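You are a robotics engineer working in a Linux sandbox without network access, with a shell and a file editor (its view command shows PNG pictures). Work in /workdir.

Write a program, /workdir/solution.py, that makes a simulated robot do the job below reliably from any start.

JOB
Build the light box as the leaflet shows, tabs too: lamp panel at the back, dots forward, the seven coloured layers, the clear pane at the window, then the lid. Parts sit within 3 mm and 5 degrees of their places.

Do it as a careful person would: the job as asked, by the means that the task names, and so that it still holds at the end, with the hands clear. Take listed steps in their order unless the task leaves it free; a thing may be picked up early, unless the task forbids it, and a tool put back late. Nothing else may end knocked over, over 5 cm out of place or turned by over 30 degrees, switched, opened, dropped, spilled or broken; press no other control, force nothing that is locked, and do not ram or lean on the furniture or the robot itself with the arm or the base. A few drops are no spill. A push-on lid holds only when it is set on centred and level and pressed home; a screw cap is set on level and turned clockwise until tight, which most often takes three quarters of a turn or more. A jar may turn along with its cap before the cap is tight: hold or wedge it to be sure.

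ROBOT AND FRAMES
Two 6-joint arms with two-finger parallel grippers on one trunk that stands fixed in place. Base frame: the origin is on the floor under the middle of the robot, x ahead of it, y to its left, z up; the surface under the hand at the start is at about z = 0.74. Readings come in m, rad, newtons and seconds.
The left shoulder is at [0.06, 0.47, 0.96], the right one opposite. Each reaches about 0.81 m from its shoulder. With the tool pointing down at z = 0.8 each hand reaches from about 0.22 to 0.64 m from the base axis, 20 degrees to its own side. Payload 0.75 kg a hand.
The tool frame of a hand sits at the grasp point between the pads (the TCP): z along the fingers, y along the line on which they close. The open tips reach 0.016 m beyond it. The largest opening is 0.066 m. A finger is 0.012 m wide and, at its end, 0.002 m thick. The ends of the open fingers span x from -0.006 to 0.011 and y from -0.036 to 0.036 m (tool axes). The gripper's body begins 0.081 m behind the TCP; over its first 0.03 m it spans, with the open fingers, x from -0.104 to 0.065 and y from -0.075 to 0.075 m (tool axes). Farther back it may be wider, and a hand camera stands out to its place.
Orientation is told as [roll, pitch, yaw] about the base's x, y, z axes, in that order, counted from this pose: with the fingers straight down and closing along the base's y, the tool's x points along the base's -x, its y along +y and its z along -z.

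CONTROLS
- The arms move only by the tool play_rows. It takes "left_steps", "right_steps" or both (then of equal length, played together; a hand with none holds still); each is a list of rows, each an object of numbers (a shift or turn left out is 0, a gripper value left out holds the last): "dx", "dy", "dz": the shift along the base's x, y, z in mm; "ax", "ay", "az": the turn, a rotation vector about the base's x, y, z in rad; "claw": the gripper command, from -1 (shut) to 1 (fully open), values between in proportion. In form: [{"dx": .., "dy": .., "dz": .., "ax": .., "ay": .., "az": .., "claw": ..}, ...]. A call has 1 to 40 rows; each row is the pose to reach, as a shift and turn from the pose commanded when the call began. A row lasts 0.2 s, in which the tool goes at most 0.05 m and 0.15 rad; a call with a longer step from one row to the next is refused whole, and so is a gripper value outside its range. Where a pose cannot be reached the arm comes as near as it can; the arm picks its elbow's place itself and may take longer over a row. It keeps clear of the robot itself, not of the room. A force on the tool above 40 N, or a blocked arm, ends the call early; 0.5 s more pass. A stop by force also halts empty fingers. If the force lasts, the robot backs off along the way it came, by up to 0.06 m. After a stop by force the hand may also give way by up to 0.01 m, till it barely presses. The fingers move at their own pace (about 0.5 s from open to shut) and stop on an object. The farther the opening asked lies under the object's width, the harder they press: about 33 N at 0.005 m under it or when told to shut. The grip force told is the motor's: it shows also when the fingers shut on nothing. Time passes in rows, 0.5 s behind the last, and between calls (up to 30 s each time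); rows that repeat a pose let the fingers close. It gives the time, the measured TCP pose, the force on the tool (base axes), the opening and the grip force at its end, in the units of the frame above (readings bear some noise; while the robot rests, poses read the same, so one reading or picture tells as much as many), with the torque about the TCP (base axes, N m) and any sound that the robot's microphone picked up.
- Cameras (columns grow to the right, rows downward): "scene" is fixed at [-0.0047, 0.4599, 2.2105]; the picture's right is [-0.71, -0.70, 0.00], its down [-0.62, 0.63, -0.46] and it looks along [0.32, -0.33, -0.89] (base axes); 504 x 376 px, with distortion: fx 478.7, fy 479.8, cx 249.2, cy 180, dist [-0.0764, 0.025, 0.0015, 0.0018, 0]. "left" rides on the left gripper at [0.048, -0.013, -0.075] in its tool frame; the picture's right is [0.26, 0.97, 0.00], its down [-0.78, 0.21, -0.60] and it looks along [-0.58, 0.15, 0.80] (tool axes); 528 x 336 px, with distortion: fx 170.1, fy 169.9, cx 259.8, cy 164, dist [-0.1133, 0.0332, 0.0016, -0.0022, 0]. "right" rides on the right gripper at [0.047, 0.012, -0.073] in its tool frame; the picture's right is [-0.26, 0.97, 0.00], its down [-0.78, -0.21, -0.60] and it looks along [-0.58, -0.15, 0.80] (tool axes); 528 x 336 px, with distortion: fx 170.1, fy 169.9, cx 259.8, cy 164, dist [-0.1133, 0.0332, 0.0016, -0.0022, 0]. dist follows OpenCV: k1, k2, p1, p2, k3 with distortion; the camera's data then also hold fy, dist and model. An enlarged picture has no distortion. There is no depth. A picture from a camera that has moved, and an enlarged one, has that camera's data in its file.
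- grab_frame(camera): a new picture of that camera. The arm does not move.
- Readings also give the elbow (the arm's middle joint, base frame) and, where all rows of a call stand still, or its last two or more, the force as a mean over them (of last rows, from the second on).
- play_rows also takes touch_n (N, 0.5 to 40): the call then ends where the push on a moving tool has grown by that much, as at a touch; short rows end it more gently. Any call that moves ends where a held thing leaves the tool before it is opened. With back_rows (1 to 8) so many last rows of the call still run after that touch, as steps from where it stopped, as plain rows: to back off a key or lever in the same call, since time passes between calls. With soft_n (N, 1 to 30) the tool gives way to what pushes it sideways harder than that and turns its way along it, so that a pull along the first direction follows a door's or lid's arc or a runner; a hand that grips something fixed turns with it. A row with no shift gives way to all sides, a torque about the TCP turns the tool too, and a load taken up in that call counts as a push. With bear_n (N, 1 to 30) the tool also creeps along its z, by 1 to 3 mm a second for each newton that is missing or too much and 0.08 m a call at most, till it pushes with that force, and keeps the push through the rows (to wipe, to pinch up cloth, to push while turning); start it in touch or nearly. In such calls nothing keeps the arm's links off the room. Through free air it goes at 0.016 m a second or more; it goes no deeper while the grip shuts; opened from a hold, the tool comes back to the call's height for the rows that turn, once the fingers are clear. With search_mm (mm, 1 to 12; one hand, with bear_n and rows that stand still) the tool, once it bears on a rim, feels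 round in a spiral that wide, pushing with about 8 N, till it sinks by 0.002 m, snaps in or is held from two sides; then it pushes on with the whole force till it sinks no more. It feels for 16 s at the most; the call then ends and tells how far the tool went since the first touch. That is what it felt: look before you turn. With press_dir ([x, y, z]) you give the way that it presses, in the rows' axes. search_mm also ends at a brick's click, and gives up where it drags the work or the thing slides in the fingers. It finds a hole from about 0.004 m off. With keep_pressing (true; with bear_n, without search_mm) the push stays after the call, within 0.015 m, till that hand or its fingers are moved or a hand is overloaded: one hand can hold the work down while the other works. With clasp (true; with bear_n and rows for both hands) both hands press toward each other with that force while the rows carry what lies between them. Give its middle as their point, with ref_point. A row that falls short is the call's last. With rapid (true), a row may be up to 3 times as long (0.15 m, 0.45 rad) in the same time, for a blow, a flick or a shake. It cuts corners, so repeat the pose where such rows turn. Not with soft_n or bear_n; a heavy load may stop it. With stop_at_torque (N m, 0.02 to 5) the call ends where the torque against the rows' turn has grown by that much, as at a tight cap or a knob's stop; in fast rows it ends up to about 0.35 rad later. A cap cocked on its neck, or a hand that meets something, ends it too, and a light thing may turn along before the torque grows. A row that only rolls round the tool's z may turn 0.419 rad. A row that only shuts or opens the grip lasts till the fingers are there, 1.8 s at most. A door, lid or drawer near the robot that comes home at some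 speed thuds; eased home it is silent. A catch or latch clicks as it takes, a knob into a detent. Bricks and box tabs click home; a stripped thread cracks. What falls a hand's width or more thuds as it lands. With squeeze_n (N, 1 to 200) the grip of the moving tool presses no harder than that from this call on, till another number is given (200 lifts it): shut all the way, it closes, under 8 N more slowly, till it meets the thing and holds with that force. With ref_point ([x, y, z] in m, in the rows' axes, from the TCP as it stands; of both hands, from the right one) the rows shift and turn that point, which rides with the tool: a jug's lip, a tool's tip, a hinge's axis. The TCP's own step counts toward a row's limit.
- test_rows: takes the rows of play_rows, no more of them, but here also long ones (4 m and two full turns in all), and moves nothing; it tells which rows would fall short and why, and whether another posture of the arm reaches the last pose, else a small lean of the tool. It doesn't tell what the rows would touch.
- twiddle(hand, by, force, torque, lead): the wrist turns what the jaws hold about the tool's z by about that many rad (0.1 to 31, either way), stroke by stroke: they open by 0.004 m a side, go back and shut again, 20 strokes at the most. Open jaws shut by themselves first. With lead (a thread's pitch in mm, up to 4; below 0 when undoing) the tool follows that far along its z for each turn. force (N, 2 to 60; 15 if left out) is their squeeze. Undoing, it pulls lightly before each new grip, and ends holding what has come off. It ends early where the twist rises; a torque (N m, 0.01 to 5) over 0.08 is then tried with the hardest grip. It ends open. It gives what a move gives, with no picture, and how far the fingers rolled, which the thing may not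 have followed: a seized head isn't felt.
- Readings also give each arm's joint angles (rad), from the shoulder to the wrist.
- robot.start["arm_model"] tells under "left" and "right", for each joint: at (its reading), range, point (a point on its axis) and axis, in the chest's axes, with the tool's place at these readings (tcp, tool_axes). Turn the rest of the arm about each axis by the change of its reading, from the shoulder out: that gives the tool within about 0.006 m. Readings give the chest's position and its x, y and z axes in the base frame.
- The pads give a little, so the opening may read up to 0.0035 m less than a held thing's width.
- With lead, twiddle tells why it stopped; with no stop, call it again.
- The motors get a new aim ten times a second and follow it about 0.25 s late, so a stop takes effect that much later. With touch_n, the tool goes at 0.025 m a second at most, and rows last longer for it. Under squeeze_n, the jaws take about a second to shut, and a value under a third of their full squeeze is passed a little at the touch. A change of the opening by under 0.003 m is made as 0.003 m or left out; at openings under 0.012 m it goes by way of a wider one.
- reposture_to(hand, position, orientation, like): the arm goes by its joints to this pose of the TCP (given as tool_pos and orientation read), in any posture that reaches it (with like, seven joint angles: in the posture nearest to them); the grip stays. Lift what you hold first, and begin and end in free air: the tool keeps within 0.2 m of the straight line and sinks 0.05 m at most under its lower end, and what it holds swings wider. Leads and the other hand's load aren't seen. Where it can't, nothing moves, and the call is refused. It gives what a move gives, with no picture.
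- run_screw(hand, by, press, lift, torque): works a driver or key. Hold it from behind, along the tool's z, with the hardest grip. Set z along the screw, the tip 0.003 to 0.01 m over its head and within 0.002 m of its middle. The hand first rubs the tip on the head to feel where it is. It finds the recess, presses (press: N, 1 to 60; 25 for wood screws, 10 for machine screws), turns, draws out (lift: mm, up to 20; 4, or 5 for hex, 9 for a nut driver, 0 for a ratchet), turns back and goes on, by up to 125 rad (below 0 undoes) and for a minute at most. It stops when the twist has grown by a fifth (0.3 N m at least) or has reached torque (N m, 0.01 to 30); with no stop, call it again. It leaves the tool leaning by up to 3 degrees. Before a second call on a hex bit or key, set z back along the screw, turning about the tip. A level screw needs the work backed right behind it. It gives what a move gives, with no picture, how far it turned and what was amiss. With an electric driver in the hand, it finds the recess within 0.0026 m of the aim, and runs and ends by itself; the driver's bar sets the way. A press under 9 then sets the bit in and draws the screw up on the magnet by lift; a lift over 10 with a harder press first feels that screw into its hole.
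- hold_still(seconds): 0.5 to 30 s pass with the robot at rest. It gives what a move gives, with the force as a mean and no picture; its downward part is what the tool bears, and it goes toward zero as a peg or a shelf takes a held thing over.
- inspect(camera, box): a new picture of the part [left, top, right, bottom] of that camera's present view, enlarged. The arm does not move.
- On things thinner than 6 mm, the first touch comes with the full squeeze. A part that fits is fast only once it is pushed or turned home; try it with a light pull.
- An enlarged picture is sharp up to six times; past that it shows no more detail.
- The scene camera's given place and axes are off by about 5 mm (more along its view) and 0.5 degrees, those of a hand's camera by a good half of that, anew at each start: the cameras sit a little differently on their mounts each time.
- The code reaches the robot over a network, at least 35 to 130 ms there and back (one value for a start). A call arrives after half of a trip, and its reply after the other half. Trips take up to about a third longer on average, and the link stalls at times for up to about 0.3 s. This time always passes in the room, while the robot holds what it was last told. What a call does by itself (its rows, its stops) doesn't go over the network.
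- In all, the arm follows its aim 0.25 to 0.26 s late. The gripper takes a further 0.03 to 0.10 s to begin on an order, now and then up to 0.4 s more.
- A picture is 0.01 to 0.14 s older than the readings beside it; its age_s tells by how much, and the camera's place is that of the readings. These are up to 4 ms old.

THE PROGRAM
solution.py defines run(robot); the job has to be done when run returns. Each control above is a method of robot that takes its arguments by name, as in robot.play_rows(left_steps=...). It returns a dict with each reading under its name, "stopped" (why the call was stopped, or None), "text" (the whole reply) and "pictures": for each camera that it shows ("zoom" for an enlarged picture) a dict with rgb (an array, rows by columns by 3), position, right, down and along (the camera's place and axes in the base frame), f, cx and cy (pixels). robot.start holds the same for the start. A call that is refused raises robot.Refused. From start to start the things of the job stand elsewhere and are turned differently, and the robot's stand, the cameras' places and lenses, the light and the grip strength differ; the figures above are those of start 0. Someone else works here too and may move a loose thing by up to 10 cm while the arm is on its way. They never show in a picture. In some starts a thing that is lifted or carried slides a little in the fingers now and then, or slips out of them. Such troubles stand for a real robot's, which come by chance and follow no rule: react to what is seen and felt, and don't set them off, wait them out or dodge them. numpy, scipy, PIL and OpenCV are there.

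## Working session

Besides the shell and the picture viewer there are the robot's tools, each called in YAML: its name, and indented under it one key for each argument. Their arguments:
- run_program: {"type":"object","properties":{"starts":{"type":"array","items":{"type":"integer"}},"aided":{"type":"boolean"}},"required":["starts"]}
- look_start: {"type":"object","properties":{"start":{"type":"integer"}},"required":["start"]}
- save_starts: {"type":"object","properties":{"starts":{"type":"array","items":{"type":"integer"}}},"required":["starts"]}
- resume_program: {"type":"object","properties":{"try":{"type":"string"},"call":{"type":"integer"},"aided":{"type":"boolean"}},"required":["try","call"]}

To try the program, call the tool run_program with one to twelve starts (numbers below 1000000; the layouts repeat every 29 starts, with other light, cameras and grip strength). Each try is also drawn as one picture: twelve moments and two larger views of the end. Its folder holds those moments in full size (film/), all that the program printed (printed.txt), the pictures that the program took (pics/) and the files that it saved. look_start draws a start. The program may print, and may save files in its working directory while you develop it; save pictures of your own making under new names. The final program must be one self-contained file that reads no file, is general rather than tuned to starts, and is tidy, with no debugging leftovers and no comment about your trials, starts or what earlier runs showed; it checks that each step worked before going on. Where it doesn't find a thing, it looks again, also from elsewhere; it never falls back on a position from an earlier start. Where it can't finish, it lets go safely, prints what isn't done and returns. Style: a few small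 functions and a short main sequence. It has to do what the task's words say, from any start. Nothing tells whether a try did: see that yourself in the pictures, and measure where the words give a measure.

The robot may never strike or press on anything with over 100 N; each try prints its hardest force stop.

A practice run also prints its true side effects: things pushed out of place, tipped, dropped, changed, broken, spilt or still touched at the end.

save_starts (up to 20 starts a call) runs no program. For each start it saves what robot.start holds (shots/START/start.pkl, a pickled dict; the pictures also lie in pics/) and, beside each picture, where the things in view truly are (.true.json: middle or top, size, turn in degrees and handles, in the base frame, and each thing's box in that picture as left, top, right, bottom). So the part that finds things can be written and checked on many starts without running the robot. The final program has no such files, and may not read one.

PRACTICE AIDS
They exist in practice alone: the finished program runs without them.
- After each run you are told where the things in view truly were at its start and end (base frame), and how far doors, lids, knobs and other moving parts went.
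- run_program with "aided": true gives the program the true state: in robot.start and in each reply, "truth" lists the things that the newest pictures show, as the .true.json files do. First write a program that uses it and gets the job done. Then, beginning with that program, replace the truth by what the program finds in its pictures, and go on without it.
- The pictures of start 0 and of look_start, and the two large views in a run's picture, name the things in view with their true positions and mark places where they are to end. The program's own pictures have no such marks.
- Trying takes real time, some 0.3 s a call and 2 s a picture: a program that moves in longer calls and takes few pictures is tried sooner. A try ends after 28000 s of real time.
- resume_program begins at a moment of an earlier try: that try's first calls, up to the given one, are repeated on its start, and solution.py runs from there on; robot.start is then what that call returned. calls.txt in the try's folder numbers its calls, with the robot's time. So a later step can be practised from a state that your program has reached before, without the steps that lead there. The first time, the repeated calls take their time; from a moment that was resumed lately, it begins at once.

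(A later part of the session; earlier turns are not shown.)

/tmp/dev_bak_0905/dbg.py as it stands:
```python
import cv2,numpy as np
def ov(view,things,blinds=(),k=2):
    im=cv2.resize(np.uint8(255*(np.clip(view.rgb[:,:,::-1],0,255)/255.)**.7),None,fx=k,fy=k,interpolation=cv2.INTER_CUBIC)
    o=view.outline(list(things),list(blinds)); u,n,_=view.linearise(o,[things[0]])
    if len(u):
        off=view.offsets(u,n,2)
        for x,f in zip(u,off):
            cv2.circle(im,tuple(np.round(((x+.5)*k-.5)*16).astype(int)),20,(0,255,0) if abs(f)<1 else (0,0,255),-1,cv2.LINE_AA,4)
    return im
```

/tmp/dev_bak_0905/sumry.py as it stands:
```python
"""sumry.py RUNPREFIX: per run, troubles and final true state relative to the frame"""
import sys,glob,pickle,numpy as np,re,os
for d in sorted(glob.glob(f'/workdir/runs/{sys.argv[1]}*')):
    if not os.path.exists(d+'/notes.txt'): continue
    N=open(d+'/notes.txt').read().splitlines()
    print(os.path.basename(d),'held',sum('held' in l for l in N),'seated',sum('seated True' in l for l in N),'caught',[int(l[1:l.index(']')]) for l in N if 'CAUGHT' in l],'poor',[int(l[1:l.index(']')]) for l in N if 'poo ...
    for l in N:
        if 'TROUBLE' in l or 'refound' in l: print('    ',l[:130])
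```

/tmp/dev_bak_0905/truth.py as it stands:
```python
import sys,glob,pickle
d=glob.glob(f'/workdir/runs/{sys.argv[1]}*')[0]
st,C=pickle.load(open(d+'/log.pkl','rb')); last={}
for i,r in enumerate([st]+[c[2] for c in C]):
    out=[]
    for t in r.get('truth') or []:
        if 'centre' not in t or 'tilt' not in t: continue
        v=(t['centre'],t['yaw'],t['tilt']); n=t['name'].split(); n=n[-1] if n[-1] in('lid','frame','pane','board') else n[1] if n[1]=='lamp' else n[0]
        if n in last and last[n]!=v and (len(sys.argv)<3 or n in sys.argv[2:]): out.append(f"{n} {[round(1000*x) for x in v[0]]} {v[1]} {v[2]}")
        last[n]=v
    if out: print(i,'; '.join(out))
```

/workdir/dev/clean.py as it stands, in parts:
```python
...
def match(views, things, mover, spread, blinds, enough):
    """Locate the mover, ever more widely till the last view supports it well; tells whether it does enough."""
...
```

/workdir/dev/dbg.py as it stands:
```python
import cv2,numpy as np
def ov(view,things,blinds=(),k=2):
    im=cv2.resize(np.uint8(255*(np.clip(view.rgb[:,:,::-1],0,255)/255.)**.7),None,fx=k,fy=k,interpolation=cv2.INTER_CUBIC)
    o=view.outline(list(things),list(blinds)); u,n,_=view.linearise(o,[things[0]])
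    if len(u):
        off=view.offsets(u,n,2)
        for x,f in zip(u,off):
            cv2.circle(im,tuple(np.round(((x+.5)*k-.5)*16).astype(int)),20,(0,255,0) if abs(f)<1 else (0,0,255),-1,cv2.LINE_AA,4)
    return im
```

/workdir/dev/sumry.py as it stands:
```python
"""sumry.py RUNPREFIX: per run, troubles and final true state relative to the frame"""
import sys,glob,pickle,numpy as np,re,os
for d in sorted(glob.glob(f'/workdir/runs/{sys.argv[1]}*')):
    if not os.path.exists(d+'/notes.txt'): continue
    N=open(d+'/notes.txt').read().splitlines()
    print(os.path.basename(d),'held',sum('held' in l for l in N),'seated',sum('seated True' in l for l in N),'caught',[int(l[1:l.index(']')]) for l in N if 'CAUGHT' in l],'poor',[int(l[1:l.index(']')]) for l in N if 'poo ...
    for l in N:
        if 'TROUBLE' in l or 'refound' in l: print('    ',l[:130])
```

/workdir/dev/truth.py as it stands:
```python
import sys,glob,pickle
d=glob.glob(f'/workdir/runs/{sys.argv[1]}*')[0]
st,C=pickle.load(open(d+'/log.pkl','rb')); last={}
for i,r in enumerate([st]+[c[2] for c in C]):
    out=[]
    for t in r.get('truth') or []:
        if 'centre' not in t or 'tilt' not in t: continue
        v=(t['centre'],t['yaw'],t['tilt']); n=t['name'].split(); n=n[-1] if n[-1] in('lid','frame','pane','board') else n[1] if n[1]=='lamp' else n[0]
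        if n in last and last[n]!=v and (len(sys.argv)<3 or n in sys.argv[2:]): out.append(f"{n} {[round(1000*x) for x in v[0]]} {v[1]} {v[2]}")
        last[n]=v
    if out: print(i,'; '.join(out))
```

run_program:
  starts: [31,32,60,92,88,58,59,61,62,63,64,65]
  aided: true

```text
start 31: the program ran to its end; ended at 484 s after 329 calls; force stops 0; side effects: none; picture: runs/022_start31/film.png
truly, at the start (base frame, m): clear pane middle [0.432, -0.275, 0.801], turned -90.0 degrees; purple landscape layer middle [0.492, 0.135, 0.801], turned -90.0 degrees; blue landscape layer middle [0.465, -0.275, 0.801], turned -90.0 degrees; teal landscape layer middle [0.452, 0.135, 0.801], turned -90.0 degrees; green landscape layer middle [0.502, -0.275, 0.801], turned -90.0 degrees; yellow landscape layer middle [0.572, 0.135, 0.801], turned -90.0 degrees; orange landscape layer middle [0.532, 0.135, 0.801], turned -90.0 degrees; pink landscape layer middle [0.537, -0.275, 0.801], turned -90.0 degrees; white lamp panel middle [0.612, 0.135, 0.801], turned -90.0 degrees; wooden light box lid middle [0.662, -0.195, 0.776], turned -99.0 degrees; white light box frame middle [0.495, -0.07, 0.794], turned -90.0 degrees; slate project board middle [0.565, -0.07, 0.755], turned -90.0 degrees; teal box lid flap middle [0.6, 0.814, 0.741], turned to 0.0 degrees (shut 90.0, open 0.0); teal box right lid wing middle [0.501, 0.905, 0.741], turned to 0.0 degrees (shut 90.0, open 0.0)
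truly, at the end (base frame, m): clear pane middle [0.447, -0.07, 0.809], turned -90.0 degrees; purple landscape layer middle [0.458, -0.071, 0.809], turned -91.0 degrees; teal landscape layer middle [0.479, -0.07, 0.809], turned -91.0 degrees; yellow landscape layer middle [0.501, -0.071, 0.809], turned -91.0 degrees; orange landscape layer middle [0.512, -0.071, 0.809], turned -91.0 degrees; white lamp panel middle [0.535, -0.072, 0.809], turned -91.0 degrees; wooden light box lid middle [0.49, -0.07, 0.861], turned -91.0 degrees
truly, parts that move: teal box lid flap turns from 90 (shut) to 0 (open) degrees: 0 at the start, 0 to 0 on the way, 0 at the end; teal box right lid wing turns from 90 (shut) to 0 (open) degrees: 0 at the start, 0 to 0 on the way, 0 at the end
The light box is built.
cpu 52 t 483.8 calls 329 pics 137

start 32: the program ran to its end; ended at 472 s after 337 calls; force stops 0; side effects: scene lid is still touched; picture: runs/022_start32/film.png
truly, at the start (base frame, m): clear pane middle [0.432, -0.175, 0.801], turned -90.0 degrees; purple landscape layer middle [0.492, 0.235, 0.801], turned -90.0 degrees; blue landscape layer middle [0.465, -0.175, 0.801], turned -90.0 degrees; teal landscape layer middle [0.452, 0.235, 0.801], turned -90.0 degrees; green landscape layer middle [0.502, -0.175, 0.801], turned -90.0 degrees; yellow landscape layer middle [0.572, 0.235, 0.801], turned -90.0 degrees; orange landscape layer middle [0.532, 0.235, 0.801], turned -90.0 degrees; pink landscape layer middle [0.537, -0.175, 0.801], turned -90.0 degrees; white lamp panel middle [0.612, 0.235, 0.801], turned -90.0 degrees; wooden light box lid middle [0.668, -0.072, 0.776], turned -18.0 degrees; white light box frame middle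 [0.495, 0.03, 0.794], turned -90.0 degrees; slate project board middle [0.565, 0.03, 0.755], turned -90.0 degrees
truly, at the end (base frame, m): clear pane middle [0.451, 0.03, 0.809], turned -90.0 degrees; purple landscape layer middle [0.462, 0.03, 0.809], turned -90.0 degrees; blue landscape layer middle [0.473, 0.03, 0.809], turned -90.0 degrees; teal landscape layer middle [0.484, 0.03, 0.809], turned -90.0 degrees; green landscape layer middle [0.495, 0.03, 0.809], turned -90.0 degrees; yellow landscape layer middle [0.506, 0.03, 0.809], turned -90.0 degrees; orange landscape layer middle [0.517, 0.03, 0.809], turned -90.0 degrees; pink landscape layer middle [0.528, 0.03, 0.809], turned -90.0 degrees; white lamp panel middle [0.539, 0.03, 0.809], turned -90.0 degrees; wooden light box lid middle [0.227, -0.473, 0.965], turned -86.0 degrees
Trouble: the right camera does not show the lid where it should be
Trouble: the lid is not to be seen
Trouble: the right arm cannot reach [ 0.7 -0.2  0.8]
File "solution.py", line 993, in run
fit_lid(cell, cell.lid)
File "solution.py", line 945, in fit_lid
put_lid_on(cell, cell.arms[lid.side], lid)
AttributeError: 'Thing' object has no attribute 'side'. Did you mean: 'hides'?
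cpu 52 t 472.4 calls 337 pics 140

start 60: the program ran to its end; ended at 516 s after 406 calls; force stops 0; side effects: none; picture: runs/022_start60/film.png
truly, at the start (base frame, m): clear pane middle [0.432, -0.275, 0.801], turned -90.0 degrees; purple landscape layer middle [0.492, 0.135, 0.801], turned -90.0 degrees; blue landscape layer middle [0.465, -0.275, 0.801], turned -90.0 degrees; teal landscape layer middle [0.452, 0.135, 0.801], turned -90.0 degrees; green landscape layer middle [0.502, -0.275, 0.801], turned -90.0 degrees; yellow landscape layer middle [0.572, 0.135, 0.801], turned -90.0 degrees; orange landscape layer middle [0.532, 0.135, 0.801], turned -90.0 degrees; pink landscape layer middle [0.537, -0.275, 0.801], turned -90.0 degrees; wooden light box lid middle [0.662, -0.195, 0.776], turned -99.0 degrees; teal box lid flap middle [0.6, 0.814, 0.741], turned to 0.0 degrees (shut 90.0, open 0.0); teal box right lid wing middle [0.501, 0.905, 0.741], turned to 0.0 degrees (shut 90.0, open 0.0); white light box frame middle [0.495, -0.07, 0.794], turned -90.0 degrees; teal box lid middle [0.6, 0.908, 0.741], turned to 0.0 degrees (shut 90.0, open 0.0)
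truly, at the end (base frame, m): clear pane middle [0.439, -0.359, 0.764], turned -42.0 degrees; purple landscape layer middle [0.49, 0.135, 0.801], turned -90.0 degrees; blue landscape layer middle [0.468, -0.275, 0.801], turned -90.0 degrees; teal landscape layer middle [0.45, 0.135, 0.801], turned -90.0 degrees; green landscape layer middle [0.5, -0.275, 0.801], turned -90.0 degrees; yellow landscape layer middle [0.57, 0.135, 0.801], turned -90.0 degrees; orange landscape layer middle [0.53, 0.135, 0.801], turned -90.0 degrees; pink landscape layer middle [0.535, -0.275, 0.801], turned -90.0 degrees; white lamp panel middle [0.613, 0.135, 0.801], turned -90.0 degrees; wooden light box lid middle [0.662, -0.195, 0.776], turned -99.0 degrees
truly, parts that move: teal box lid flap turns from 90 (shut) to 0 (open) degrees: 0 at the start, 0 to 0 on the way, 0 at the end; teal box right lid wing turns from 90 (shut) to 0 (open) degrees: 0 at the start, 0 to 0 on the way, 0 at the end; teal box lid turns from 90 (shut) to 0 (open) degrees: 0 at the start, 0 to 0 on the way, 0 at the end
Trouble: the lamp panel is not where the hand should hold it
Trouble: the lamp panel does not go in
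Trouble: the lamp panel does not go in
Trouble: the lamp panel is not where the hand should hold it
Trouble: the clear pane is not to be seen
Trouble: the lamp panel is not where the hand should hold it
Trouble: the clear pane is not to be seen
Trouble: the lamp panel is not where the hand should hold it
Trouble: the right camera does not show the frame where it should be
Trouble: the clear pane is not to be seen
Not in place: lamp panel, pink layer, orange layer, yellow layer, green layer, teal layer, blue layer, purple layer, clear pane, lid
cpu 96 t 515.8 calls 406 pics 230

start 92: the program ran to its end; ended at 544 s after 384 calls; force stops 0; side effects: none; picture: runs/022_start92/film.png
truly, at the start (base frame, m): clear pane middle [0.432, -0.175, 0.801], turned -90.0 degrees; purple landscape layer middle [0.492, 0.235, 0.801], turned -90.0 degrees; blue landscape layer middle [0.465, -0.175, 0.801], turned -90.0 degrees; teal landscape layer middle [0.452, 0.235, 0.801], turned -90.0 degrees; green landscape layer middle [0.502, -0.175, 0.801], turned -90.0 degrees; yellow landscape layer middle [0.572, 0.235, 0.801], turned -90.0 degrees; orange landscape layer middle [0.532, 0.235, 0.801], turned -90.0 degrees; pink landscape layer middle [0.537, -0.175, 0.801], turned -90.0 degrees; wooden light box lid middle [0.665, -0.102, 0.776], turned 34.0 degrees; white light box frame middle [0.495, 0.03, 0.794], turned -90.0 degrees; slate project board middle [0.565, 0.03, 0.755], turned -90.0 degrees; teal box right lid wing middle [0.501, 1.005, 0.741], turned to 0.0 degrees (shut 90.0, open 0.0); teal box lid flap middle [0.6, 0.914, 0.741], turned to 0.0 degrees (shut 90.0, open 0.0)
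truly, at the end (base frame, m): clear pane middle [0.451, 0.03, 0.809], turned -90.0 degrees; purple landscape layer middle [0.462, 0.03, 0.809], turned -90.0 degrees; teal landscape layer middle [0.484, 0.03, 0.809], turned -90.0 degrees; wooden light box lid middle [0.495, 0.031, 0.861], turned 90.0 degrees
truly, parts that move: teal box right lid wing turns from 90 (shut) to 0 (open) degrees: 0 at the start, 0 to 0 on the way, 0 at the end; teal box lid flap turns from 90 (shut) to 0 (open) degrees: 0 at the start, 0 to 0 on the way, 0 at the end
Trouble: the right camera does not show the lid where it should be
The light box is built.
cpu 61 t 544.4 calls 384 pics 163

start 88: the program ran to its end; ended at 471 s after 348 calls; force stops 0; side effects: none; picture: runs/022_start88/film.png
truly, at the start (base frame, m): clear pane middle [0.432, -0.175, 0.801], turned -90.0 degrees; purple landscape layer middle [0.492, 0.235, 0.801], turned -90.0 degrees; blue landscape layer middle [0.465, -0.175, 0.801], turned -90.0 degrees; teal landscape layer middle [0.452, 0.235, 0.801], turned -90.0 degrees; green landscape layer middle [0.502, -0.175, 0.801], turned -90.0 degrees; yellow landscape layer middle [0.572, 0.235, 0.801], turned -90.0 degrees; orange landscape layer middle [0.532, 0.235, 0.801], turned -90.0 degrees; pink landscape layer middle [0.537, -0.175, 0.801], turned -90.0 degrees; white lamp panel middle [0.612, 0.235, 0.801], turned -90.0 degrees; wooden light box lid middle [0.635, -0.175, 0.776], turned -90.0 degrees; white light box frame middle [0.495, 0.03, 0.794], turned -90.0 degrees; slate project board middle [0.565, 0.03, 0.755], turned -90.0 degrees
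truly, at the end (base frame, m): clear pane middle [0.451, 0.03, 0.809], turned -90.0 degrees; purple landscape layer middle [0.462, 0.03, 0.809], turned -90.0 degrees; blue landscape layer middle [0.473, 0.03, 0.809], turned -90.0 degrees; teal landscape layer middle [0.484, 0.03, 0.809], turned -90.0 degrees; yellow landscape layer middle [0.506, 0.031, 0.809], turned -90.0 degrees; orange landscape layer middle [0.517, 0.03, 0.809], turned -90.0 degrees; white lamp panel middle [0.539, 0.03, 0.809], turned -90.0 degrees; wooden light box lid middle [0.496, 0.03, 0.861], turned -90.0 degrees
The light box is built.
cpu 55 t 470.9 calls 348 pics 150

start 58: the program ran to its end; ended at 447 s after 311 calls; force stops 0; side effects: none; picture: runs/022_start58/film.png
truly, at the start (base frame, m): clear pane middle [0.432, -0.175, 0.801], turned -90.0 degrees; purple landscape layer middle [0.492, 0.235, 0.801], turned -90.0 degrees; blue landscape layer middle [0.465, -0.175, 0.801], turned -90.0 degrees; teal landscape layer middle [0.452, 0.235, 0.801], turned -90.0 degrees; green landscape layer middle [0.502, -0.175, 0.801], turned -90.0 degrees; yellow landscape layer middle [0.572, 0.235, 0.801], turned -90.0 degrees; orange landscape layer middle [0.532, 0.235, 0.801], turned -90.0 degrees; pink landscape layer middle [0.537, -0.175, 0.801], turned -90.0 degrees; white lamp panel middle [0.612, 0.235, 0.801], turned -90.0 degrees; wooden light box lid middle [0.66, -0.15, 0.776], turned 75.0 degrees; white light box frame middle [0.495, 0.03, 0.794], turned -90.0 degrees
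truly, at the end (base frame, m): clear pane middle [0.451, 0.029, 0.809], turned -90.0 degrees; purple landscape layer middle [0.462, 0.03, 0.809], turned -90.0 degrees; teal landscape layer middle [0.484, 0.03, 0.809], turned -90.0 degrees; yellow landscape layer middle [0.506, 0.03, 0.809], turned -90.0 degrees; orange landscape layer middle [0.517, 0.03, 0.809], turned -90.0 degrees; wooden light box lid middle [0.496, 0.031, 0.861], turned 90.0 degrees
The light box is built.
cpu 52 t 446.8 calls 311 pics 126

start 59: the program ran to its end; ended at 333 s after 250 calls; force stops 0; side effects: none; picture: runs/022_start59/film.png
truly, at the start (base frame, m): clear pane middle [0.432, -0.175, 0.801], turned -90.0 degrees; purple landscape layer middle [0.492, 0.235, 0.801], turned -90.0 degrees; blue landscape layer middle [0.465, -0.175, 0.801], turned -90.0 degrees; teal landscape layer middle [0.452, 0.235, 0.801], turned -90.0 degrees; green landscape layer middle [0.502, -0.175, 0.801], turned -90.0 degrees; yellow landscape layer middle [0.572, 0.235, 0.801], turned -90.0 degrees; orange landscape layer middle [0.532, 0.235, 0.801], turned -90.0 degrees; pink landscape layer middle [0.537, -0.175, 0.801], turned -90.0 degrees; white lamp panel middle [0.612, 0.235, 0.801], turned -90.0 degrees; wooden light box lid middle [0.635, -0.175, 0.776], turned -90.0 degrees; white light box frame middle [0.495, 0.03, 0.794], turned -90.0 degrees; teal box right lid wing middle [0.501, 1.005, 0.741], turned to 0.0 degrees (shut 90.0, open 0.0); teal box lid flap middle [0.6, 0.914, 0.741], turned to 0.0 degrees (shut 90.0, open 0.0)
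truly, at the end (base frame, m): clear pane middle [0.432, -0.175, 0.801], turned -90.0 degrees; purple landscape layer middle [0.493, 0.235, 0.801], turned -90.0 degrees; blue landscape layer middle [0.465, -0.175, 0.801], turned -90.0 degrees; teal landscape layer middle [0.451, 0.237, 0.802], turned -90.0 degrees; green landscape layer middle [0.5, -0.175, 0.801], turned -90.0 degrees; yellow landscape layer middle [0.475, 0.152, 0.797], turned 169.0 degrees; orange landscape layer middle [0.517, 0.03, 0.809], turned -90.0 degrees; pink landscape layer middle [0.527, 0.03, 0.809], turned -90.0 degrees; white lamp panel middle [0.539, 0.031, 0.809], turned -90.0 degrees; wooden light box lid middle [0.635, -0.175, 0.776], turned -90.0 degrees
truly, parts that move: teal box right lid wing turns from 90 (shut) to 0 (open) degrees: 0 at the start, 0 to 0 on the way, 0 at the end; teal box lid flap turns from 90 (shut) to 0 (open) degrees: 0 at the start, 0 to 0 on the way, 0 at the end
Trouble: the yellow layer is not where the hand should hold it
Trouble: the left camera does not show the frame where it should be
Trouble: the left camera does not show the frame where it should be
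160 STOPPED stopped in row 1 (left hand): the held thing left the tool; the commanded pose is now the measured one
Trouble: the left arm was stopped: stopped in row 1 (left hand): the held thing left the tool; the commanded pose is now the measured one
Trouble: the yellow layer is not to be seen
Trouble: the yellow layer is not to be seen
Trouble: the yellow layer is not to be seen
Trouble: the yellow layer is not to be seen
Trouble: the yellow layer is not to be seen
Trouble: the yellow layer is not to be seen
Not in place: yellow layer, green layer, teal layer, blue layer, purple layer, clear pane, lid
cpu 47 t 332.6 calls 250 pics 119

start 61: the program ran to its end; ended at 543 s after 387 calls; force stops 0; side effects: none; picture: runs/022_start61/film.png
truly, at the start (base frame, m): clear pane middle [0.432, -0.175, 0.801], turned -90.0 degrees; purple landscape layer middle [0.492, 0.235, 0.801], turned -90.0 degrees; blue landscape layer middle [0.465, -0.175, 0.801], turned -90.0 degrees; teal landscape layer middle [0.452, 0.235, 0.801], turned -90.0 degrees; green landscape layer middle [0.502, -0.175, 0.801], turned -90.0 degrees; yellow landscape layer middle [0.572, 0.235, 0.801], turned -90.0 degrees; orange landscape layer middle [0.532, 0.235, 0.801], turned -90.0 degrees; pink landscape layer middle [0.537, -0.175, 0.801], turned -90.0 degrees; white lamp panel middle [0.612, 0.235, 0.801], turned -90.0 degrees; wooden light box lid middle [0.668, -0.072, 0.776], turned -18.0 degrees; white light box frame middle [0.495, 0.03, 0.794], turned -90.0 degrees; slate project board middle [0.565, 0.03, 0.755], turned -90.0 degrees
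truly, at the end (base frame, m): clear pane middle [0.45, 0.03, 0.809], turned -90.0 degrees; purple landscape layer middle [0.462, 0.03, 0.809], turned -90.0 degrees; blue landscape layer middle [0.473, 0.03, 0.809], turned -90.0 degrees; teal landscape layer middle [0.484, 0.031, 0.809], turned -90.0 degrees; green landscape layer middle [0.495, 0.03, 0.809], turned -90.0 degrees; yellow landscape layer middle [0.506, 0.03, 0.809], turned -90.0 degrees; orange landscape layer middle [0.517, 0.03, 0.809], turned -90.0 degrees; pink landscape layer middle [0.527, 0.03, 0.809], turned -90.0 degrees; white lamp panel middle [0.538, 0.03, 0.809], turned -90.0 degrees; wooden light box lid middle [0.494, 0.031, 0.861], turned -90.0 degrees
275 STOPPED stopped in row 5 (right hand): the held thing left the tool; the commanded pose is now the measured one
Trouble: the right arm was stopped: stopped in row 5 (right hand): the held thing left the tool; the commanded pose is now the measured one
The light box is built.
cpu 61 t 543.0 calls 387 pics 166

start 62: the program ran to its end; ended at 484 s after 344 calls; force stops 0; side effects: none; picture: runs/022_start62/film.png
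truly, at the start (base frame, m): clear pane middle [0.432, -0.175, 0.801], turned -90.0 degrees; purple landscape layer middle [0.492, 0.235, 0.801], turned -90.0 degrees; blue landscape layer middle [0.465, -0.175, 0.801], turned -90.0 degrees; teal landscape layer middle [0.452, 0.235, 0.801], turned -90.0 degrees; green landscape layer middle [0.502, -0.175, 0.801], turned -90.0 degrees; yellow landscape layer middle [0.572, 0.235, 0.801], turned -90.0 degrees; orange landscape layer middle [0.532, 0.235, 0.801], turned -90.0 degrees; pink landscape layer middle [0.537, -0.175, 0.801], turned -90.0 degrees; white lamp panel middle [0.612, 0.235, 0.801], turned -90.0 degrees; wooden light box lid middle [0.672, -0.085, 0.776], turned -175.0 degrees; white light box frame middle [0.495, 0.03, 0.794], turned -90.0 degrees; slate project board middle [0.565, 0.03, 0.755], turned -90.0 degrees; teal box lid flap middle [0.6, 0.914, 0.741], turned to 0.0 degrees (shut 90.0, open 0.0)
truly, at the end (base frame, m): clear pane middle [0.451, 0.03, 0.809], turned -90.0 degrees; purple landscape layer middle [0.462, 0.03, 0.809], turned -90.0 degrees; teal landscape layer middle [0.484, 0.03, 0.809], turned -90.0 degrees; yellow landscape layer middle [0.506, 0.03, 0.809], turned -90.0 degrees; orange landscape layer middle [0.517, 0.03, 0.809], turned -90.0 degrees; wooden light box lid middle [0.496, 0.031, 0.861], turned -90.0 degrees
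truly, parts that move: teal box lid flap turns from 90 (shut) to 0 (open) degrees: 0 at the start, 0 to 0 on the way, 0 at the end
The light box is built.
cpu 56 t 483.7 calls 344 pics 146

start 63: the program ran to its end; ended at 505 s after 369 calls; force stops 0; side effects: none; picture: runs/022_start63/film.png
truly, at the start (base frame, m): clear pane middle [0.432, -0.175, 0.801], turned -90.0 degrees; purple landscape layer middle [0.492, 0.235, 0.801], turned -90.0 degrees; blue landscape layer middle [0.465, -0.175, 0.801], turned -90.0 degrees; teal landscape layer middle [0.452, 0.235, 0.801], turned -90.0 degrees; green landscape layer middle [0.502, -0.175, 0.801], turned -90.0 degrees; yellow landscape layer middle [0.572, 0.235, 0.801], turned -90.0 degrees; orange landscape layer middle [0.532, 0.235, 0.801], turned -90.0 degrees; pink landscape layer middle [0.537, -0.175, 0.801], turned -90.0 degrees; white lamp panel middle [0.612, 0.235, 0.801], turned -90.0 degrees; wooden light box lid middle [0.665, -0.102, 0.776], turned 34.0 degrees; white light box frame middle [0.495, 0.03, 0.794], turned -90.0 degrees; teal box right lid wing middle [0.501, 1.005, 0.741], turned to 0.0 degrees (shut 90.0, open 0.0); teal box lid flap middle [0.6, 0.914, 0.741], turned to 0.0 degrees (shut 90.0, open 0.0)
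truly, at the end (base frame, m): clear pane middle [0.451, 0.03, 0.809], turned -90.0 degrees; purple landscape layer middle [0.461, 0.03, 0.809], turned -90.0 degrees; teal landscape layer middle [0.484, 0.031, 0.809], turned -90.0 degrees; orange landscape layer middle [0.517, 0.03, 0.809], turned -90.0 degrees; wooden light box lid middle [0.494, 0.03, 0.861], turned 90.0 degrees
truly, parts that move: teal box right lid wing turns from 90 (shut) to 0 (open) degrees: 0 at the start, 0 to 0 on the way, 0 at the end; teal box lid flap turns from 90 (shut) to 0 (open) degrees: 0 at the start, 0 to 0 on the way, 0 at the end
The light box is built.
cpu 60 t 504.6 calls 369 pics 164

start 64: the program ran to its end; ended at 474 s after 339 calls; force stops 0; side effects: none; picture: runs/022_start64/film.png
truly, at the start (base frame, m): clear pane middle [0.432, -0.175, 0.801], turned -90.0 degrees; purple landscape layer middle [0.492, 0.235, 0.801], turned -90.0 degrees; blue landscape layer middle [0.465, -0.175, 0.801], turned -90.0 degrees; teal landscape layer middle [0.452, 0.235, 0.801], turned -90.0 degrees; green landscape layer middle [0.502, -0.175, 0.801], turned -90.0 degrees; yellow landscape layer middle [0.572, 0.235, 0.801], turned -90.0 degrees; orange landscape layer middle [0.532, 0.235, 0.801], turned -90.0 degrees; pink landscape layer middle [0.537, -0.175, 0.801], turned -90.0 degrees; white lamp panel middle [0.612, 0.235, 0.801], turned -90.0 degrees; wooden light box lid middle [0.649, -0.174, 0.776], turned 28.0 degrees; white light box frame middle [0.495, 0.03, 0.794], turned -90.0 degrees; slate project board middle [0.565, 0.03, 0.755], turned -90.0 degrees
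truly, at the end (base frame, m): clear pane middle [0.451, 0.03, 0.809], turned -90.0 degrees; purple landscape layer middle [0.462, 0.03, 0.809], turned -90.0 degrees; blue landscape layer middle [0.473, 0.03, 0.809], turned -90.0 degrees; teal landscape layer middle [0.484, 0.03, 0.809], turned -90.0 degrees; yellow landscape layer middle [0.506, 0.03, 0.809], turned -90.0 degrees; orange landscape layer middle [0.517, 0.03, 0.809], turned -90.0 degrees; white lamp panel middle [0.539, 0.03, 0.809], turned -90.0 degrees; wooden light box lid middle [0.495, 0.03, 0.861], turned 89.0 degrees
The light box is built.
cpu 59 t 473.6 calls 339 pics 142

start 65: the program ran to its end; ended at 481 s after 343 calls; force stops 0; side effects: none; picture: runs/022_start65/film.png
truly, at the start (base frame, m): clear pane middle [0.432, -0.175, 0.801], turned -90.0 degrees; purple landscape layer middle [0.492, 0.235, 0.801], turned -90.0 degrees; blue landscape layer middle [0.465, -0.175, 0.801], turned -90.0 degrees; teal landscape layer middle [0.452, 0.235, 0.801], turned -90.0 degrees; green landscape layer middle [0.502, -0.175, 0.801], turned -90.0 degrees; yellow landscape layer middle [0.572, 0.235, 0.801], turned -90.0 degrees; orange landscape layer middle [0.532, 0.235, 0.801], turned -90.0 degrees; pink landscape layer middle [0.537, -0.175, 0.801], turned -90.0 degrees; white lamp panel middle [0.612, 0.235, 0.801], turned -90.0 degrees; wooden light box lid middle [0.657, -0.121, 0.776], turned -178.0 degrees; white light box frame middle [0.495, 0.03, 0.794], turned -90.0 degrees; slate project board middle [0.565, 0.03, 0.755], turned -90.0 degrees
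truly, at the end (base frame, m): clear pane middle [0.451, 0.03, 0.809], turned -90.0 degrees; purple landscape layer middle [0.462, 0.03, 0.809], turned -90.0 degrees; blue landscape layer middle [0.472, 0.03, 0.809], turned -90.0 degrees; teal landscape layer middle [0.484, 0.03, 0.809], turned -90.0 degrees; green landscape layer middle [0.495, 0.03, 0.809], turned -90.0 degrees; yellow landscape layer middle [0.505, 0.03, 0.809], turned -90.0 degrees; orange landscape layer middle [0.517, 0.031, 0.809], turned -90.0 degrees; white lamp panel middle [0.539, 0.03, 0.809], turned -90.0 degrees; wooden light box lid middle [0.494, 0.029, 0.861], turned -90.0 degrees
The light box is built.
cpu 57 t 481.4 calls 343 pics 146
```

```bash
cd /workdir; python dev/sumry.py 022 | grep -v TROUBLE| cut -c1-150; echo; grep -v -E "find |  at" runs/022_start60/notes.txt | head -24 | cut -c1-170; python dev/truth.py 022_start60 lamp frame pane | head -14
```

```text
022_start31 held 43 seated 10 caught [] poor [73, 73, 73, 73, 73, 73, 166, 166, 166, 166, 166, 166]
022_start32 held 31 seated 9 caught [] poor [282, 282, 282, 282, 282, 282, 284, 284, 284, 284, 284, 284]
022_start58 held 42 seated 10 caught [] poor [31, 31, 42, 44, 44, 44, 44, 44, 44, 129, 129, 129]
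022_start59 held 15 seated 3 caught [] poor [45, 45, 45, 45, 45, 45, 125, 125, 125, 125, 125, 125]
022_start60 held 73 seated 0 caught [36, 45, 73, 82, 94, 103, 109, 121, 159, 220, 238, 247] poor [29, 29, 29, 29, 29, 29, 36, 36, 39, 45, 45, 45]
022_start61 held 51 seated 10 caught [] poor [51]
022_start62 held 49 seated 10 caught [223] poor [43, 43, 43, 43, 43, 43, 45, 45, 45, 45, 45, 45]
022_start63 held 58 seated 10 caught [] poor [40, 40, 40, 40, 40, 40, 57, 57, 57, 57, 57, 57]
022_start64 held 49 seated 10 caught [317, 321, 325] poor [16, 16, 16, 16, 16, 16, 48, 48, 48, 48, 48, 48]
022_start65 held 51 seated 10 caught [] poor [39, 39, 39, 50, 50, 50, 50, 50, 50, 52, 52, 52]
022_start88 held 50 seated 10 caught [336] poor []
022_start92 held 52 seated 10 caught [130, 371] poor [17, 17, 17, 17, 17, 17, 148, 148, 148, 148, 148, 148]

[8] frame scene [484.3 -71.  748.   -0.   -0.   -5.1] 0.66
[14] rack [438.6 135.3 748.    0.   -0.   -2.6] 0.83 [1.0, 1.0, 0.93, 1.0]
[14] rack [ 417.2 -276.1  748.    -0.    -0.     8. ] 0.66 [0.8, 0.99, 0.88, 0.93, 0.89]
[16] rack [-31.6 -25.1  87.7   8.2  50.9  17.2] 0.78 0.92
[18] rack [  4.7 -22.4  18.  -16.4  -7.1  11.8] 0.74 0.67
[20] rack [ 0.6  0.  -0.3 -0.2 -0.5  3.7] 0.72 0.76
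[22] rack [ 4.6  0.4  1.6 -2.4  4.1 -6.6] 0.71 0.76
[29]   poor lamp panel 1 [  8.6   0.2  -1.9 -13.1  77.4   7.7] 0.61
[29]   poor lamp panel 1 [  8.8   0.2  -2.  -13.8  81.3   9.9] 0.57
[29]   poor lamp panel 2.5 [ 17.6  -2.1  13.7  -5.4 125.4  13.4] 0.52
[29]   poor lamp panel 2.5 [ 15.8  -1.9  14.7  -9.2 112.3  14.9] 0.42
[29]   poor lamp panel 6 [  8.3  -1.7  23.8 -45.9 -16.6  26.5] 0.45
[29]   poor lamp panel 6 [  7.6  -1.7  24.5 -50.  -14.8  31.6] 0.47
[29] held lamp  [ -8.2   3.6 120.3 -65.9  31.8  13.8] [10.7  0.2 -1.5 -6.2 82.3 -5.9] [0.77, 0.59] [0.87, 0.88]
[33] held lamp  [-1.2 -0.6 94.6 -2.3  1.   7.3] [10.9  0.3 -1.1 -8.2 85.1 -6.1] [0.76, 0.77] [0.87, 0.89]
[36]   poor lamp panel 1 [ 0.  -0.7  0.2 12.7  2.3 -8.2] 0.68
[36]   poor lamp panel 1 [ -0.   -0.7   0.2  14.2   2.4 -11.6] 0.67
[36] held lamp  [-1.4 -0.1 89.1  4.5 -2.8  2.6] [ 0.4  0.6 -8.1 -2.6 82.9 -8.9] [0.51, 0.75] [0.83, 0.9]
[36] CAUGHT
[39]   poor lamp panel 1 [ 2.6  0.6  1.1 -4.3  7.3  0.7] 0.71
[39] held lamp  [-2.6  1.4 92.5  4.1  2.1  8.2] [ 3.   1.3 -6.6 -8.6 83.4 -9.3] [0.68, 0.73] [0.87, 0.9]
[42] held lamp  [-1.4 -0.3 92.1 -2.   2.7 -1.8] [ 4.5  1.1 -5.5 -8.2 85.8 -4.5] [0.72, 0.73] [0.87, 0.89]
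[45]   poor lamp panel 1 [ -2.9   0.9  -1.2 -15.9 -16.1  -0.5] 0.57
[45]   poor lamp panel 1 [ -6.5   2.   -8.5 -27.9 -54.3   1.3] 0.42
23 pane [434, -275, 801] -90.0 4
24 pane [436, -276, 833] -90.0 3
25 pane [436, -275, 947] -89.0 5
26 pane [436, -275, 948] -89.0 5
27 pane [533, -63, 929] -89.0 4
28 lamp [613, 135, 801] -90.0 4
30 pane [542, -76, 914] -91.0 1
31 pane [538, -70, 905] -90.0 0
33 pane [538, -70, 904] -90.0 0
34 pane [538, -70, 886] -90.0 0
37 pane [538, -69, 893] -90.0 0
40 pane [539, -70, 894] -90.0 0
41 pane [538, -70, 894] -90.0 0
43 pane [539, -71, 879] -90.0 0
```

```bash
cd /workdir; grep -v -E "find |  at" runs/022_start59/notes.txt | awk -F'[][]' '$2>=105 && $2<165' | cut -c1-170 | head -40; python dev/truth.py 022_start59 yellow frame teal | tail -n +3 | head -14 | cut -c1-120
```

```text
[110] seated True [ 0.1 -0.1 -0.1  0.4 -1.8  0.1] [0.1 0.1 0.1]
[112] rack [-28.7  24.6  89.9  -3.6   0.7  -1.4] 0.86 0.89
[114] rack [ 0.8 18.2 20.6 -0.7 -6.3 -4.4] 0.82 0.85
[116] rack [-3.5 -1.4 -1.9  1.9 -1.2 -1.1] 0.86 0.84
[118] rack [0.9 1.6 0.6 1.1 4.7 0.3] 0.86 0.79
[125]   poor yellow layer 1 [  7.6  11.2  -9.7 -76.7  29.1  14.8] 0.47
[125]   poor yellow layer 1 [  8.2  11.1 -10.4 -90.1  25.1  18.8] 0.49
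[125]   poor yellow layer 2.5 [  8.7  11.1 -11.2 -89.3  27.3  28.1] 0.46
[125]   poor yellow layer 2.5 [  8.2  11.1 -10.5 -96.7  24.9  25.1] 0.48
[125]   poor yellow layer 6 [   8.8   16.1   -9.  -149.5  -26.5   48.8] 0.43
[125]   poor yellow layer 6 [   8.6   16.1   -9.1 -149.   -27.6   45.7] 0.44
[125] TROUBLE the yellow layer is not where the hand should hold it
[132] frame scene [496.7  29.7 748.    0.   -0.    0.6] 0.9
[138] rack [449.7 236.  748.   -0.   -0.   -1.6] 0.84 [0.74, 0.74]
[138]   poor rack 1 [ 9.6 -0.4 -0.   0.   0.   0.8] 0.52
[138] rack [ 429.5 -176.4  748.     0.     0.     1.2] 0.8 [0.94, 0.86, 0.85]
[141]   poor left hand 1 [ -0.1   8.1 -13.7  39.4  37.1  -8.1] 0.27
[141]   poor left hand 1 [ -5.8  22.7 -46.  113.4  71.3   3.4] 0.24
[141]   poor left hand 2.5 [10.8 62.1 40.5 38.8  4.8 38.4] 0.28
[141]   poor left hand 2.5 [ 14.1  80.1  25.9  88.4 -25.3   6.7] 0.26
[141]   poor left hand 6 [  4.  153.2 100.    6.   45.4  65.4] 0.23
[141]   poor left hand 6 [ 10.  162.4  84.   62.1   1.7  77.6] 0.3
[141] TROUBLE the left camera does not show the frame where it should be
[149] frame left [501.3  38.9 748.   -0.    0.    9. ] 0.91
[155] rack [453.2 243.9 748.1  -0.   -0.   11.3] 0.67 [0.75, 0.68]
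[155] rack [ 436.3 -167.2  747.9   -0.     0.     8.1] 0.79 [0.85, 0.87, 0.75]
[158]   poor left hand 1 [  0.   11.6   3.2  55.9 -15.7  21.6] 0.26
[158]   poor left hand 1 [ -3.5  23.3   4.2  65.3 -50.5 -20.9] 0.24
[158]   poor left hand 2.5 [10.1 67.2 31.1 39.5 41.7 84.4] 0.21
[158]   poor left hand 2.5 [ -0.5  81.7   6.  114.2   4.2   6.1] 0.26
[158]   poor left hand 6 [ -6.9 123.3  88.4  78.2   7.7  90.9] 0.2
[158]   poor left hand 6 [-14.6 127.5  85.3 117.5 -31.1  53.3] 0.21
[158] TROUBLE the left camera does not show the frame where it should be
[160] STOPPED stopped in row 1 (left hand): the held thing left the tool; the commanded pose is now the measured one
[160] TROUBLE the left arm was stopped: stopped in row 1 (left hand): the held thing left the tool; the commanded pose is now the measured one
120 yellow [571, 236, 830] -90.0 1
121 yellow [571, 261, 896] -90.0 41
122 yellow [571, 261, 897] -90.0 41
123 yellow [516, 99, 907] -52.0 78
126 teal [451, 236, 801] -90.0 0; yellow [222, 481, 921] 45.0 79
127 yellow [222, 481, 920] 44.0 79
128 yellow [221, 481, 920] 43.0 79
129 yellow [221, 481, 920] 42.0 79
133 yellow [353, 291, 1009] 4.0 76
135 yellow [354, 291, 1010] 4.0 76
136 yellow [354, 291, 1010] 3.0 76
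138 yellow [354, 290, 1010] 3.0 76
139 yellow [354, 290, 1010] 2.0 76
140 yellow [495, 101, 906] -136.0 69
```

```bash
cd /workdir; python - <<'EOF'
import re,glob,numpy as np
for d in sorted(glob.glob('/workdir/runs/01[789]*')+glob.glob('/workdir/runs/022*')):
    out=[]; last=None
    for l in open(d+'/notes.txt'):
        m=re.match(r'\[(\d+)\] (?:held|card) (\w+) +\[([^\]]*)\] +\[([^\]]*)\]',l)
        if m and m[2]!='lid':
            v=np.array(m[4].split(),float)
            if m[2]!=last: prev=0
            if abs(v[4]-prev)>25: out.append(f"{m[2][:2]}{'' if m[2]!=last else '*'}@{m[1]} {v[0]:.0f},{v[2]:.0f},{v[4]:.0f}")
            last=m[2]; prev=v[4]
        if 'left the tool' in l and 'STOPPED' in l: out.append('OUT@'+l[1:l.index(']')])
    if out: print(d[14:],' '.join(out))
EOF
python dev/truth.py 022_start61 pane | cut -c1-80 | sed -n 1,12p; grep -E "find (lamp|clear)" -A1 runs/022_start60/notes.txt | head -4;  grep -hE "find (lamp|clear)" runs/022*/notes.txt | awk '$1=="[14]"' | cut -c10- | sort | paste - - | head -12
```

```text
017_start10 pu*@243 -14,-1,-139
017_start12 bl*@224 -9,3,-85 bl*@227 -19,-4,-164 pu*@264 -16,-2,-119 cl*@298 -10,2,-116
017_start13 pu*@243 -6,-2,-74
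017_start2 la*@31 -0,-0,-41 la*@34 -7,0,-73
017_start3 ye@124 6,-5,72 cl@273 4,-1,44
017_start7 OUT@19
018_start3 pu*@249 5,-5,76 cl@284 6,-2,50
018_start5 or@86 5,-3,58 cl*@292 4,0,50
018_start7 gr@140 5,-4,77 gr*@150 10,-5,121 gr*@153 16,-8,188 cl@263 4,-0,36 cl*@318 12,-2,111
018_start8 cl*@276 -2,-0,-35
019_start29 ye@104 4,-3,36 pu@217 6,-3,45
019_start32 OUT@19 la@43 12,-2,150 or@101 12,-4,112 ye@133 15,-6,161 te@188 6,-1,68
019_start34 te@168 7,-3,83 bl@194 4,-3,47 pu@223 3,-3,42 cl@252 4,-1,42 cl*@256 13,-3,127
019_start36 cl@249 7,-3,71
019_start37 bl@224 4,-2,38
019_start42 ye@113 9,-4,91 cl*@280 2,-1,41
022_start31 bl@208 13,-3,118 cl@268 4,-1,67
022_start32 gr*@144 4,-0,35 te*@175 7,-1,62 bl@200 5,-3,38
022_start59 pi@56 7,-5,76 OUT@160
022_start60 la@29 11,-2,82 la*@45 -0,-13,134 la*@82 11,-5,151 la*@109 20,-5,179 la*@121 15,-8,165 la*@124 12,-1,105 la*@159 -3,-8,72 la*@210 13,-1,98 la*@223 -5,-5,32 la*@241 4,2,-10 la*@247 -22,5,-137 la*@250 -29,3,-197 la*@284 -48,-10,-270 la*@334 -90,19,-432 la*@356 -104,4,-504 la*@369 -134,4,-585 la*@372 -138,0,-616 la*@378 -167,-3,-710 la*@381 -174,-8,-758
022_start61 bl@220 4,-3,35 OUT@275
022_start63 pi*@81 5,1,46 pi*@87 12,-1,120
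022_start65 te*@177 6,-0,47
022_start92 pi@62 7,-3,61 ye*@130 -1,-2,-24
22 pane [428, -175, 801] -90.0 2
56 pane [430, -175, 801] -90.0 0
274 pane [431, -175, 802] -89.0 1
275 pane [430, -197, 801] -90.0 0
298 pane [431, -197, 801] -90.0 2
299 pane [433, -197, 832] -89.0 1
300 pane [433, -196, 948] -89.0 1
302 pane [452, 30, 936] -89.0 1
304 pane [452, 30, 937] -90.0 1
305 pane [451, 27, 916] -90.0 1
306 pane [455, 28, 902] -90.0 1
308 pane [455, 28, 901] -90.0 1
[14] find lamp panel 0.50/0.82 0.77/0.52 0.28/0.43
[14]   at [ 418.  -276.3  748.1   -0.8   35.4   -8.1]
--
[14] find clear pane 0.97/0.80 0.57/0.43 0.58/0.40
 clear pane 0.93/0.83 0.58/0.51 0.53/0.54	 clear pane 0.94/0.84 0.56/0.55 0.62/0.30
 clear pane 0.95/0.91 0.58/0.53 0.57/0.40	 clear pane 0.96/0.85 0.58/0.43 0.62/0.29
 clear pane 0.96/0.89 0.58/0.51 0.57/0.47	 clear pane 0.97/0.80 0.57/0.43 0.58/0.40
 clear pane 0.97/0.87 0.61/0.49 0.60/0.34	 clear pane 0.98/0.80 0.61/0.41 0.71/0.22
 clear pane 0.98/0.87 0.61/0.48 0.57/0.38	 lamp panel 0.50/0.82 0.77/0.52 0.28/0.43
 lamp panel 0.76/0.65 0.47/0.79 0.36/0.25	 lamp panel 0.78/0.60 0.46/0.82 0.29/0.76
 lamp panel 0.78/0.70 0.48/0.87 0.30/0.55	 lamp panel 0.79/0.58 0.47/0.87 0.38/0.33
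 lamp panel 0.80/0.74 0.47/0.87 0.30/0.56	 lamp panel 0.81/0.55 0.46/0.79 0.39/0.24
 lamp panel 0.82/0.63 0.50/0.84 0.29/0.71	 lamp panel 0.84/0.69 0.48/0.80 0.37/0.34
```

```bash
cd /workdir; grep -v -E "  at" runs/022_start32/notes.txt | awk -F'[][]' '$2>=272' | cut -c1-130 | grep -v "poor right hand [26]" | head -32;  python dev/truth.py 022_start32 lid | head -5
```

```text
[280] find lid 0.70/0.58 0.38/0.50 0.37/0.28
[282]   poor right hand 1 [-8.8 -0.2 22.  13.8 -7.8  2.3] 0.61
[282]   poor right hand 1 [-8.5 -0.2 22.2 13.2 -6.   3.8] 0.6
[284]   poor right hand 1 [ -5.5  -5.2 -11.  -17.1  17.5  -5.6] 0.59
[284]   poor right hand 1 [ -5.5  -5.2 -11.  -16.   14.6  -4.3] 0.58
[286]   poor right hand 1 [ -1.4  -5.1  -6.3  -6.3   9.2 -15.7] 0.46
[286]   poor right hand 1 [ -2.   -5.3  -6.4  -3.    0.6 -18.3] 0.49
[286] TROUBLE the right camera does not show the lid where it should be
[294] find frame 1.21/0.98 0.84/0.43 0.81/0.41
[295] frame scene [493.5  30.7 748.   -0.    0.   -4.2] 0.85
[303] find lid 0.37/0.37 0.37/0.33 0.40/0.28
[303] TROUBLE the lid is not to be seen
[311] find frame 1.11/0.93 0.89/0.77 0.94/0.27
[312] frame left [500.6  31.7 748.    0.   -0.   19.3] 0.9
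[320] find lid 0.68/0.88 0.67/0.88 0.39/0.33
[326] knob [  0.6  -2.9  -0.9  -8.9  -0.2 -15.9]
[329] TROUBLE the right arm cannot reach [ 0.7 -0.2  0.8]
[334] find frame 1.24/0.98 0.85/0.43 0.84/0.41
[335] frame scene [493.5  30.8 748.   -0.    0.   -4.1] 0.85
283 lid [679, -64, 776] -18.0 0
285 lid [685, -59, 776] -16.0 0
290 lid [683, -57, 776] -16.0 0
327 lid [684, -59, 776] -16.0 0
328 lid [676, -65, 814] -16.0 1
```

```bash
cd /workdir; grep -A1 "find lid" runs/022_start32/notes.txt | grep " at"; OLD=1 python dev/replay.py 022_start32 280 282 284 303 >/dev/null; ls -la /tmp/a.png
```

```text
[280]   at [ 655.9  -53.1  748.     0.    -0.  -319.7]
[303]   at [591.2 469.  748.    0.   -0.  -10.9]
[320]   at [ 690.1  -53.   748.    -0.     0.  1309.6]
-rw-r--r-- 1 agent agent 1581268 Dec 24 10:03 /tmp/a.png
```

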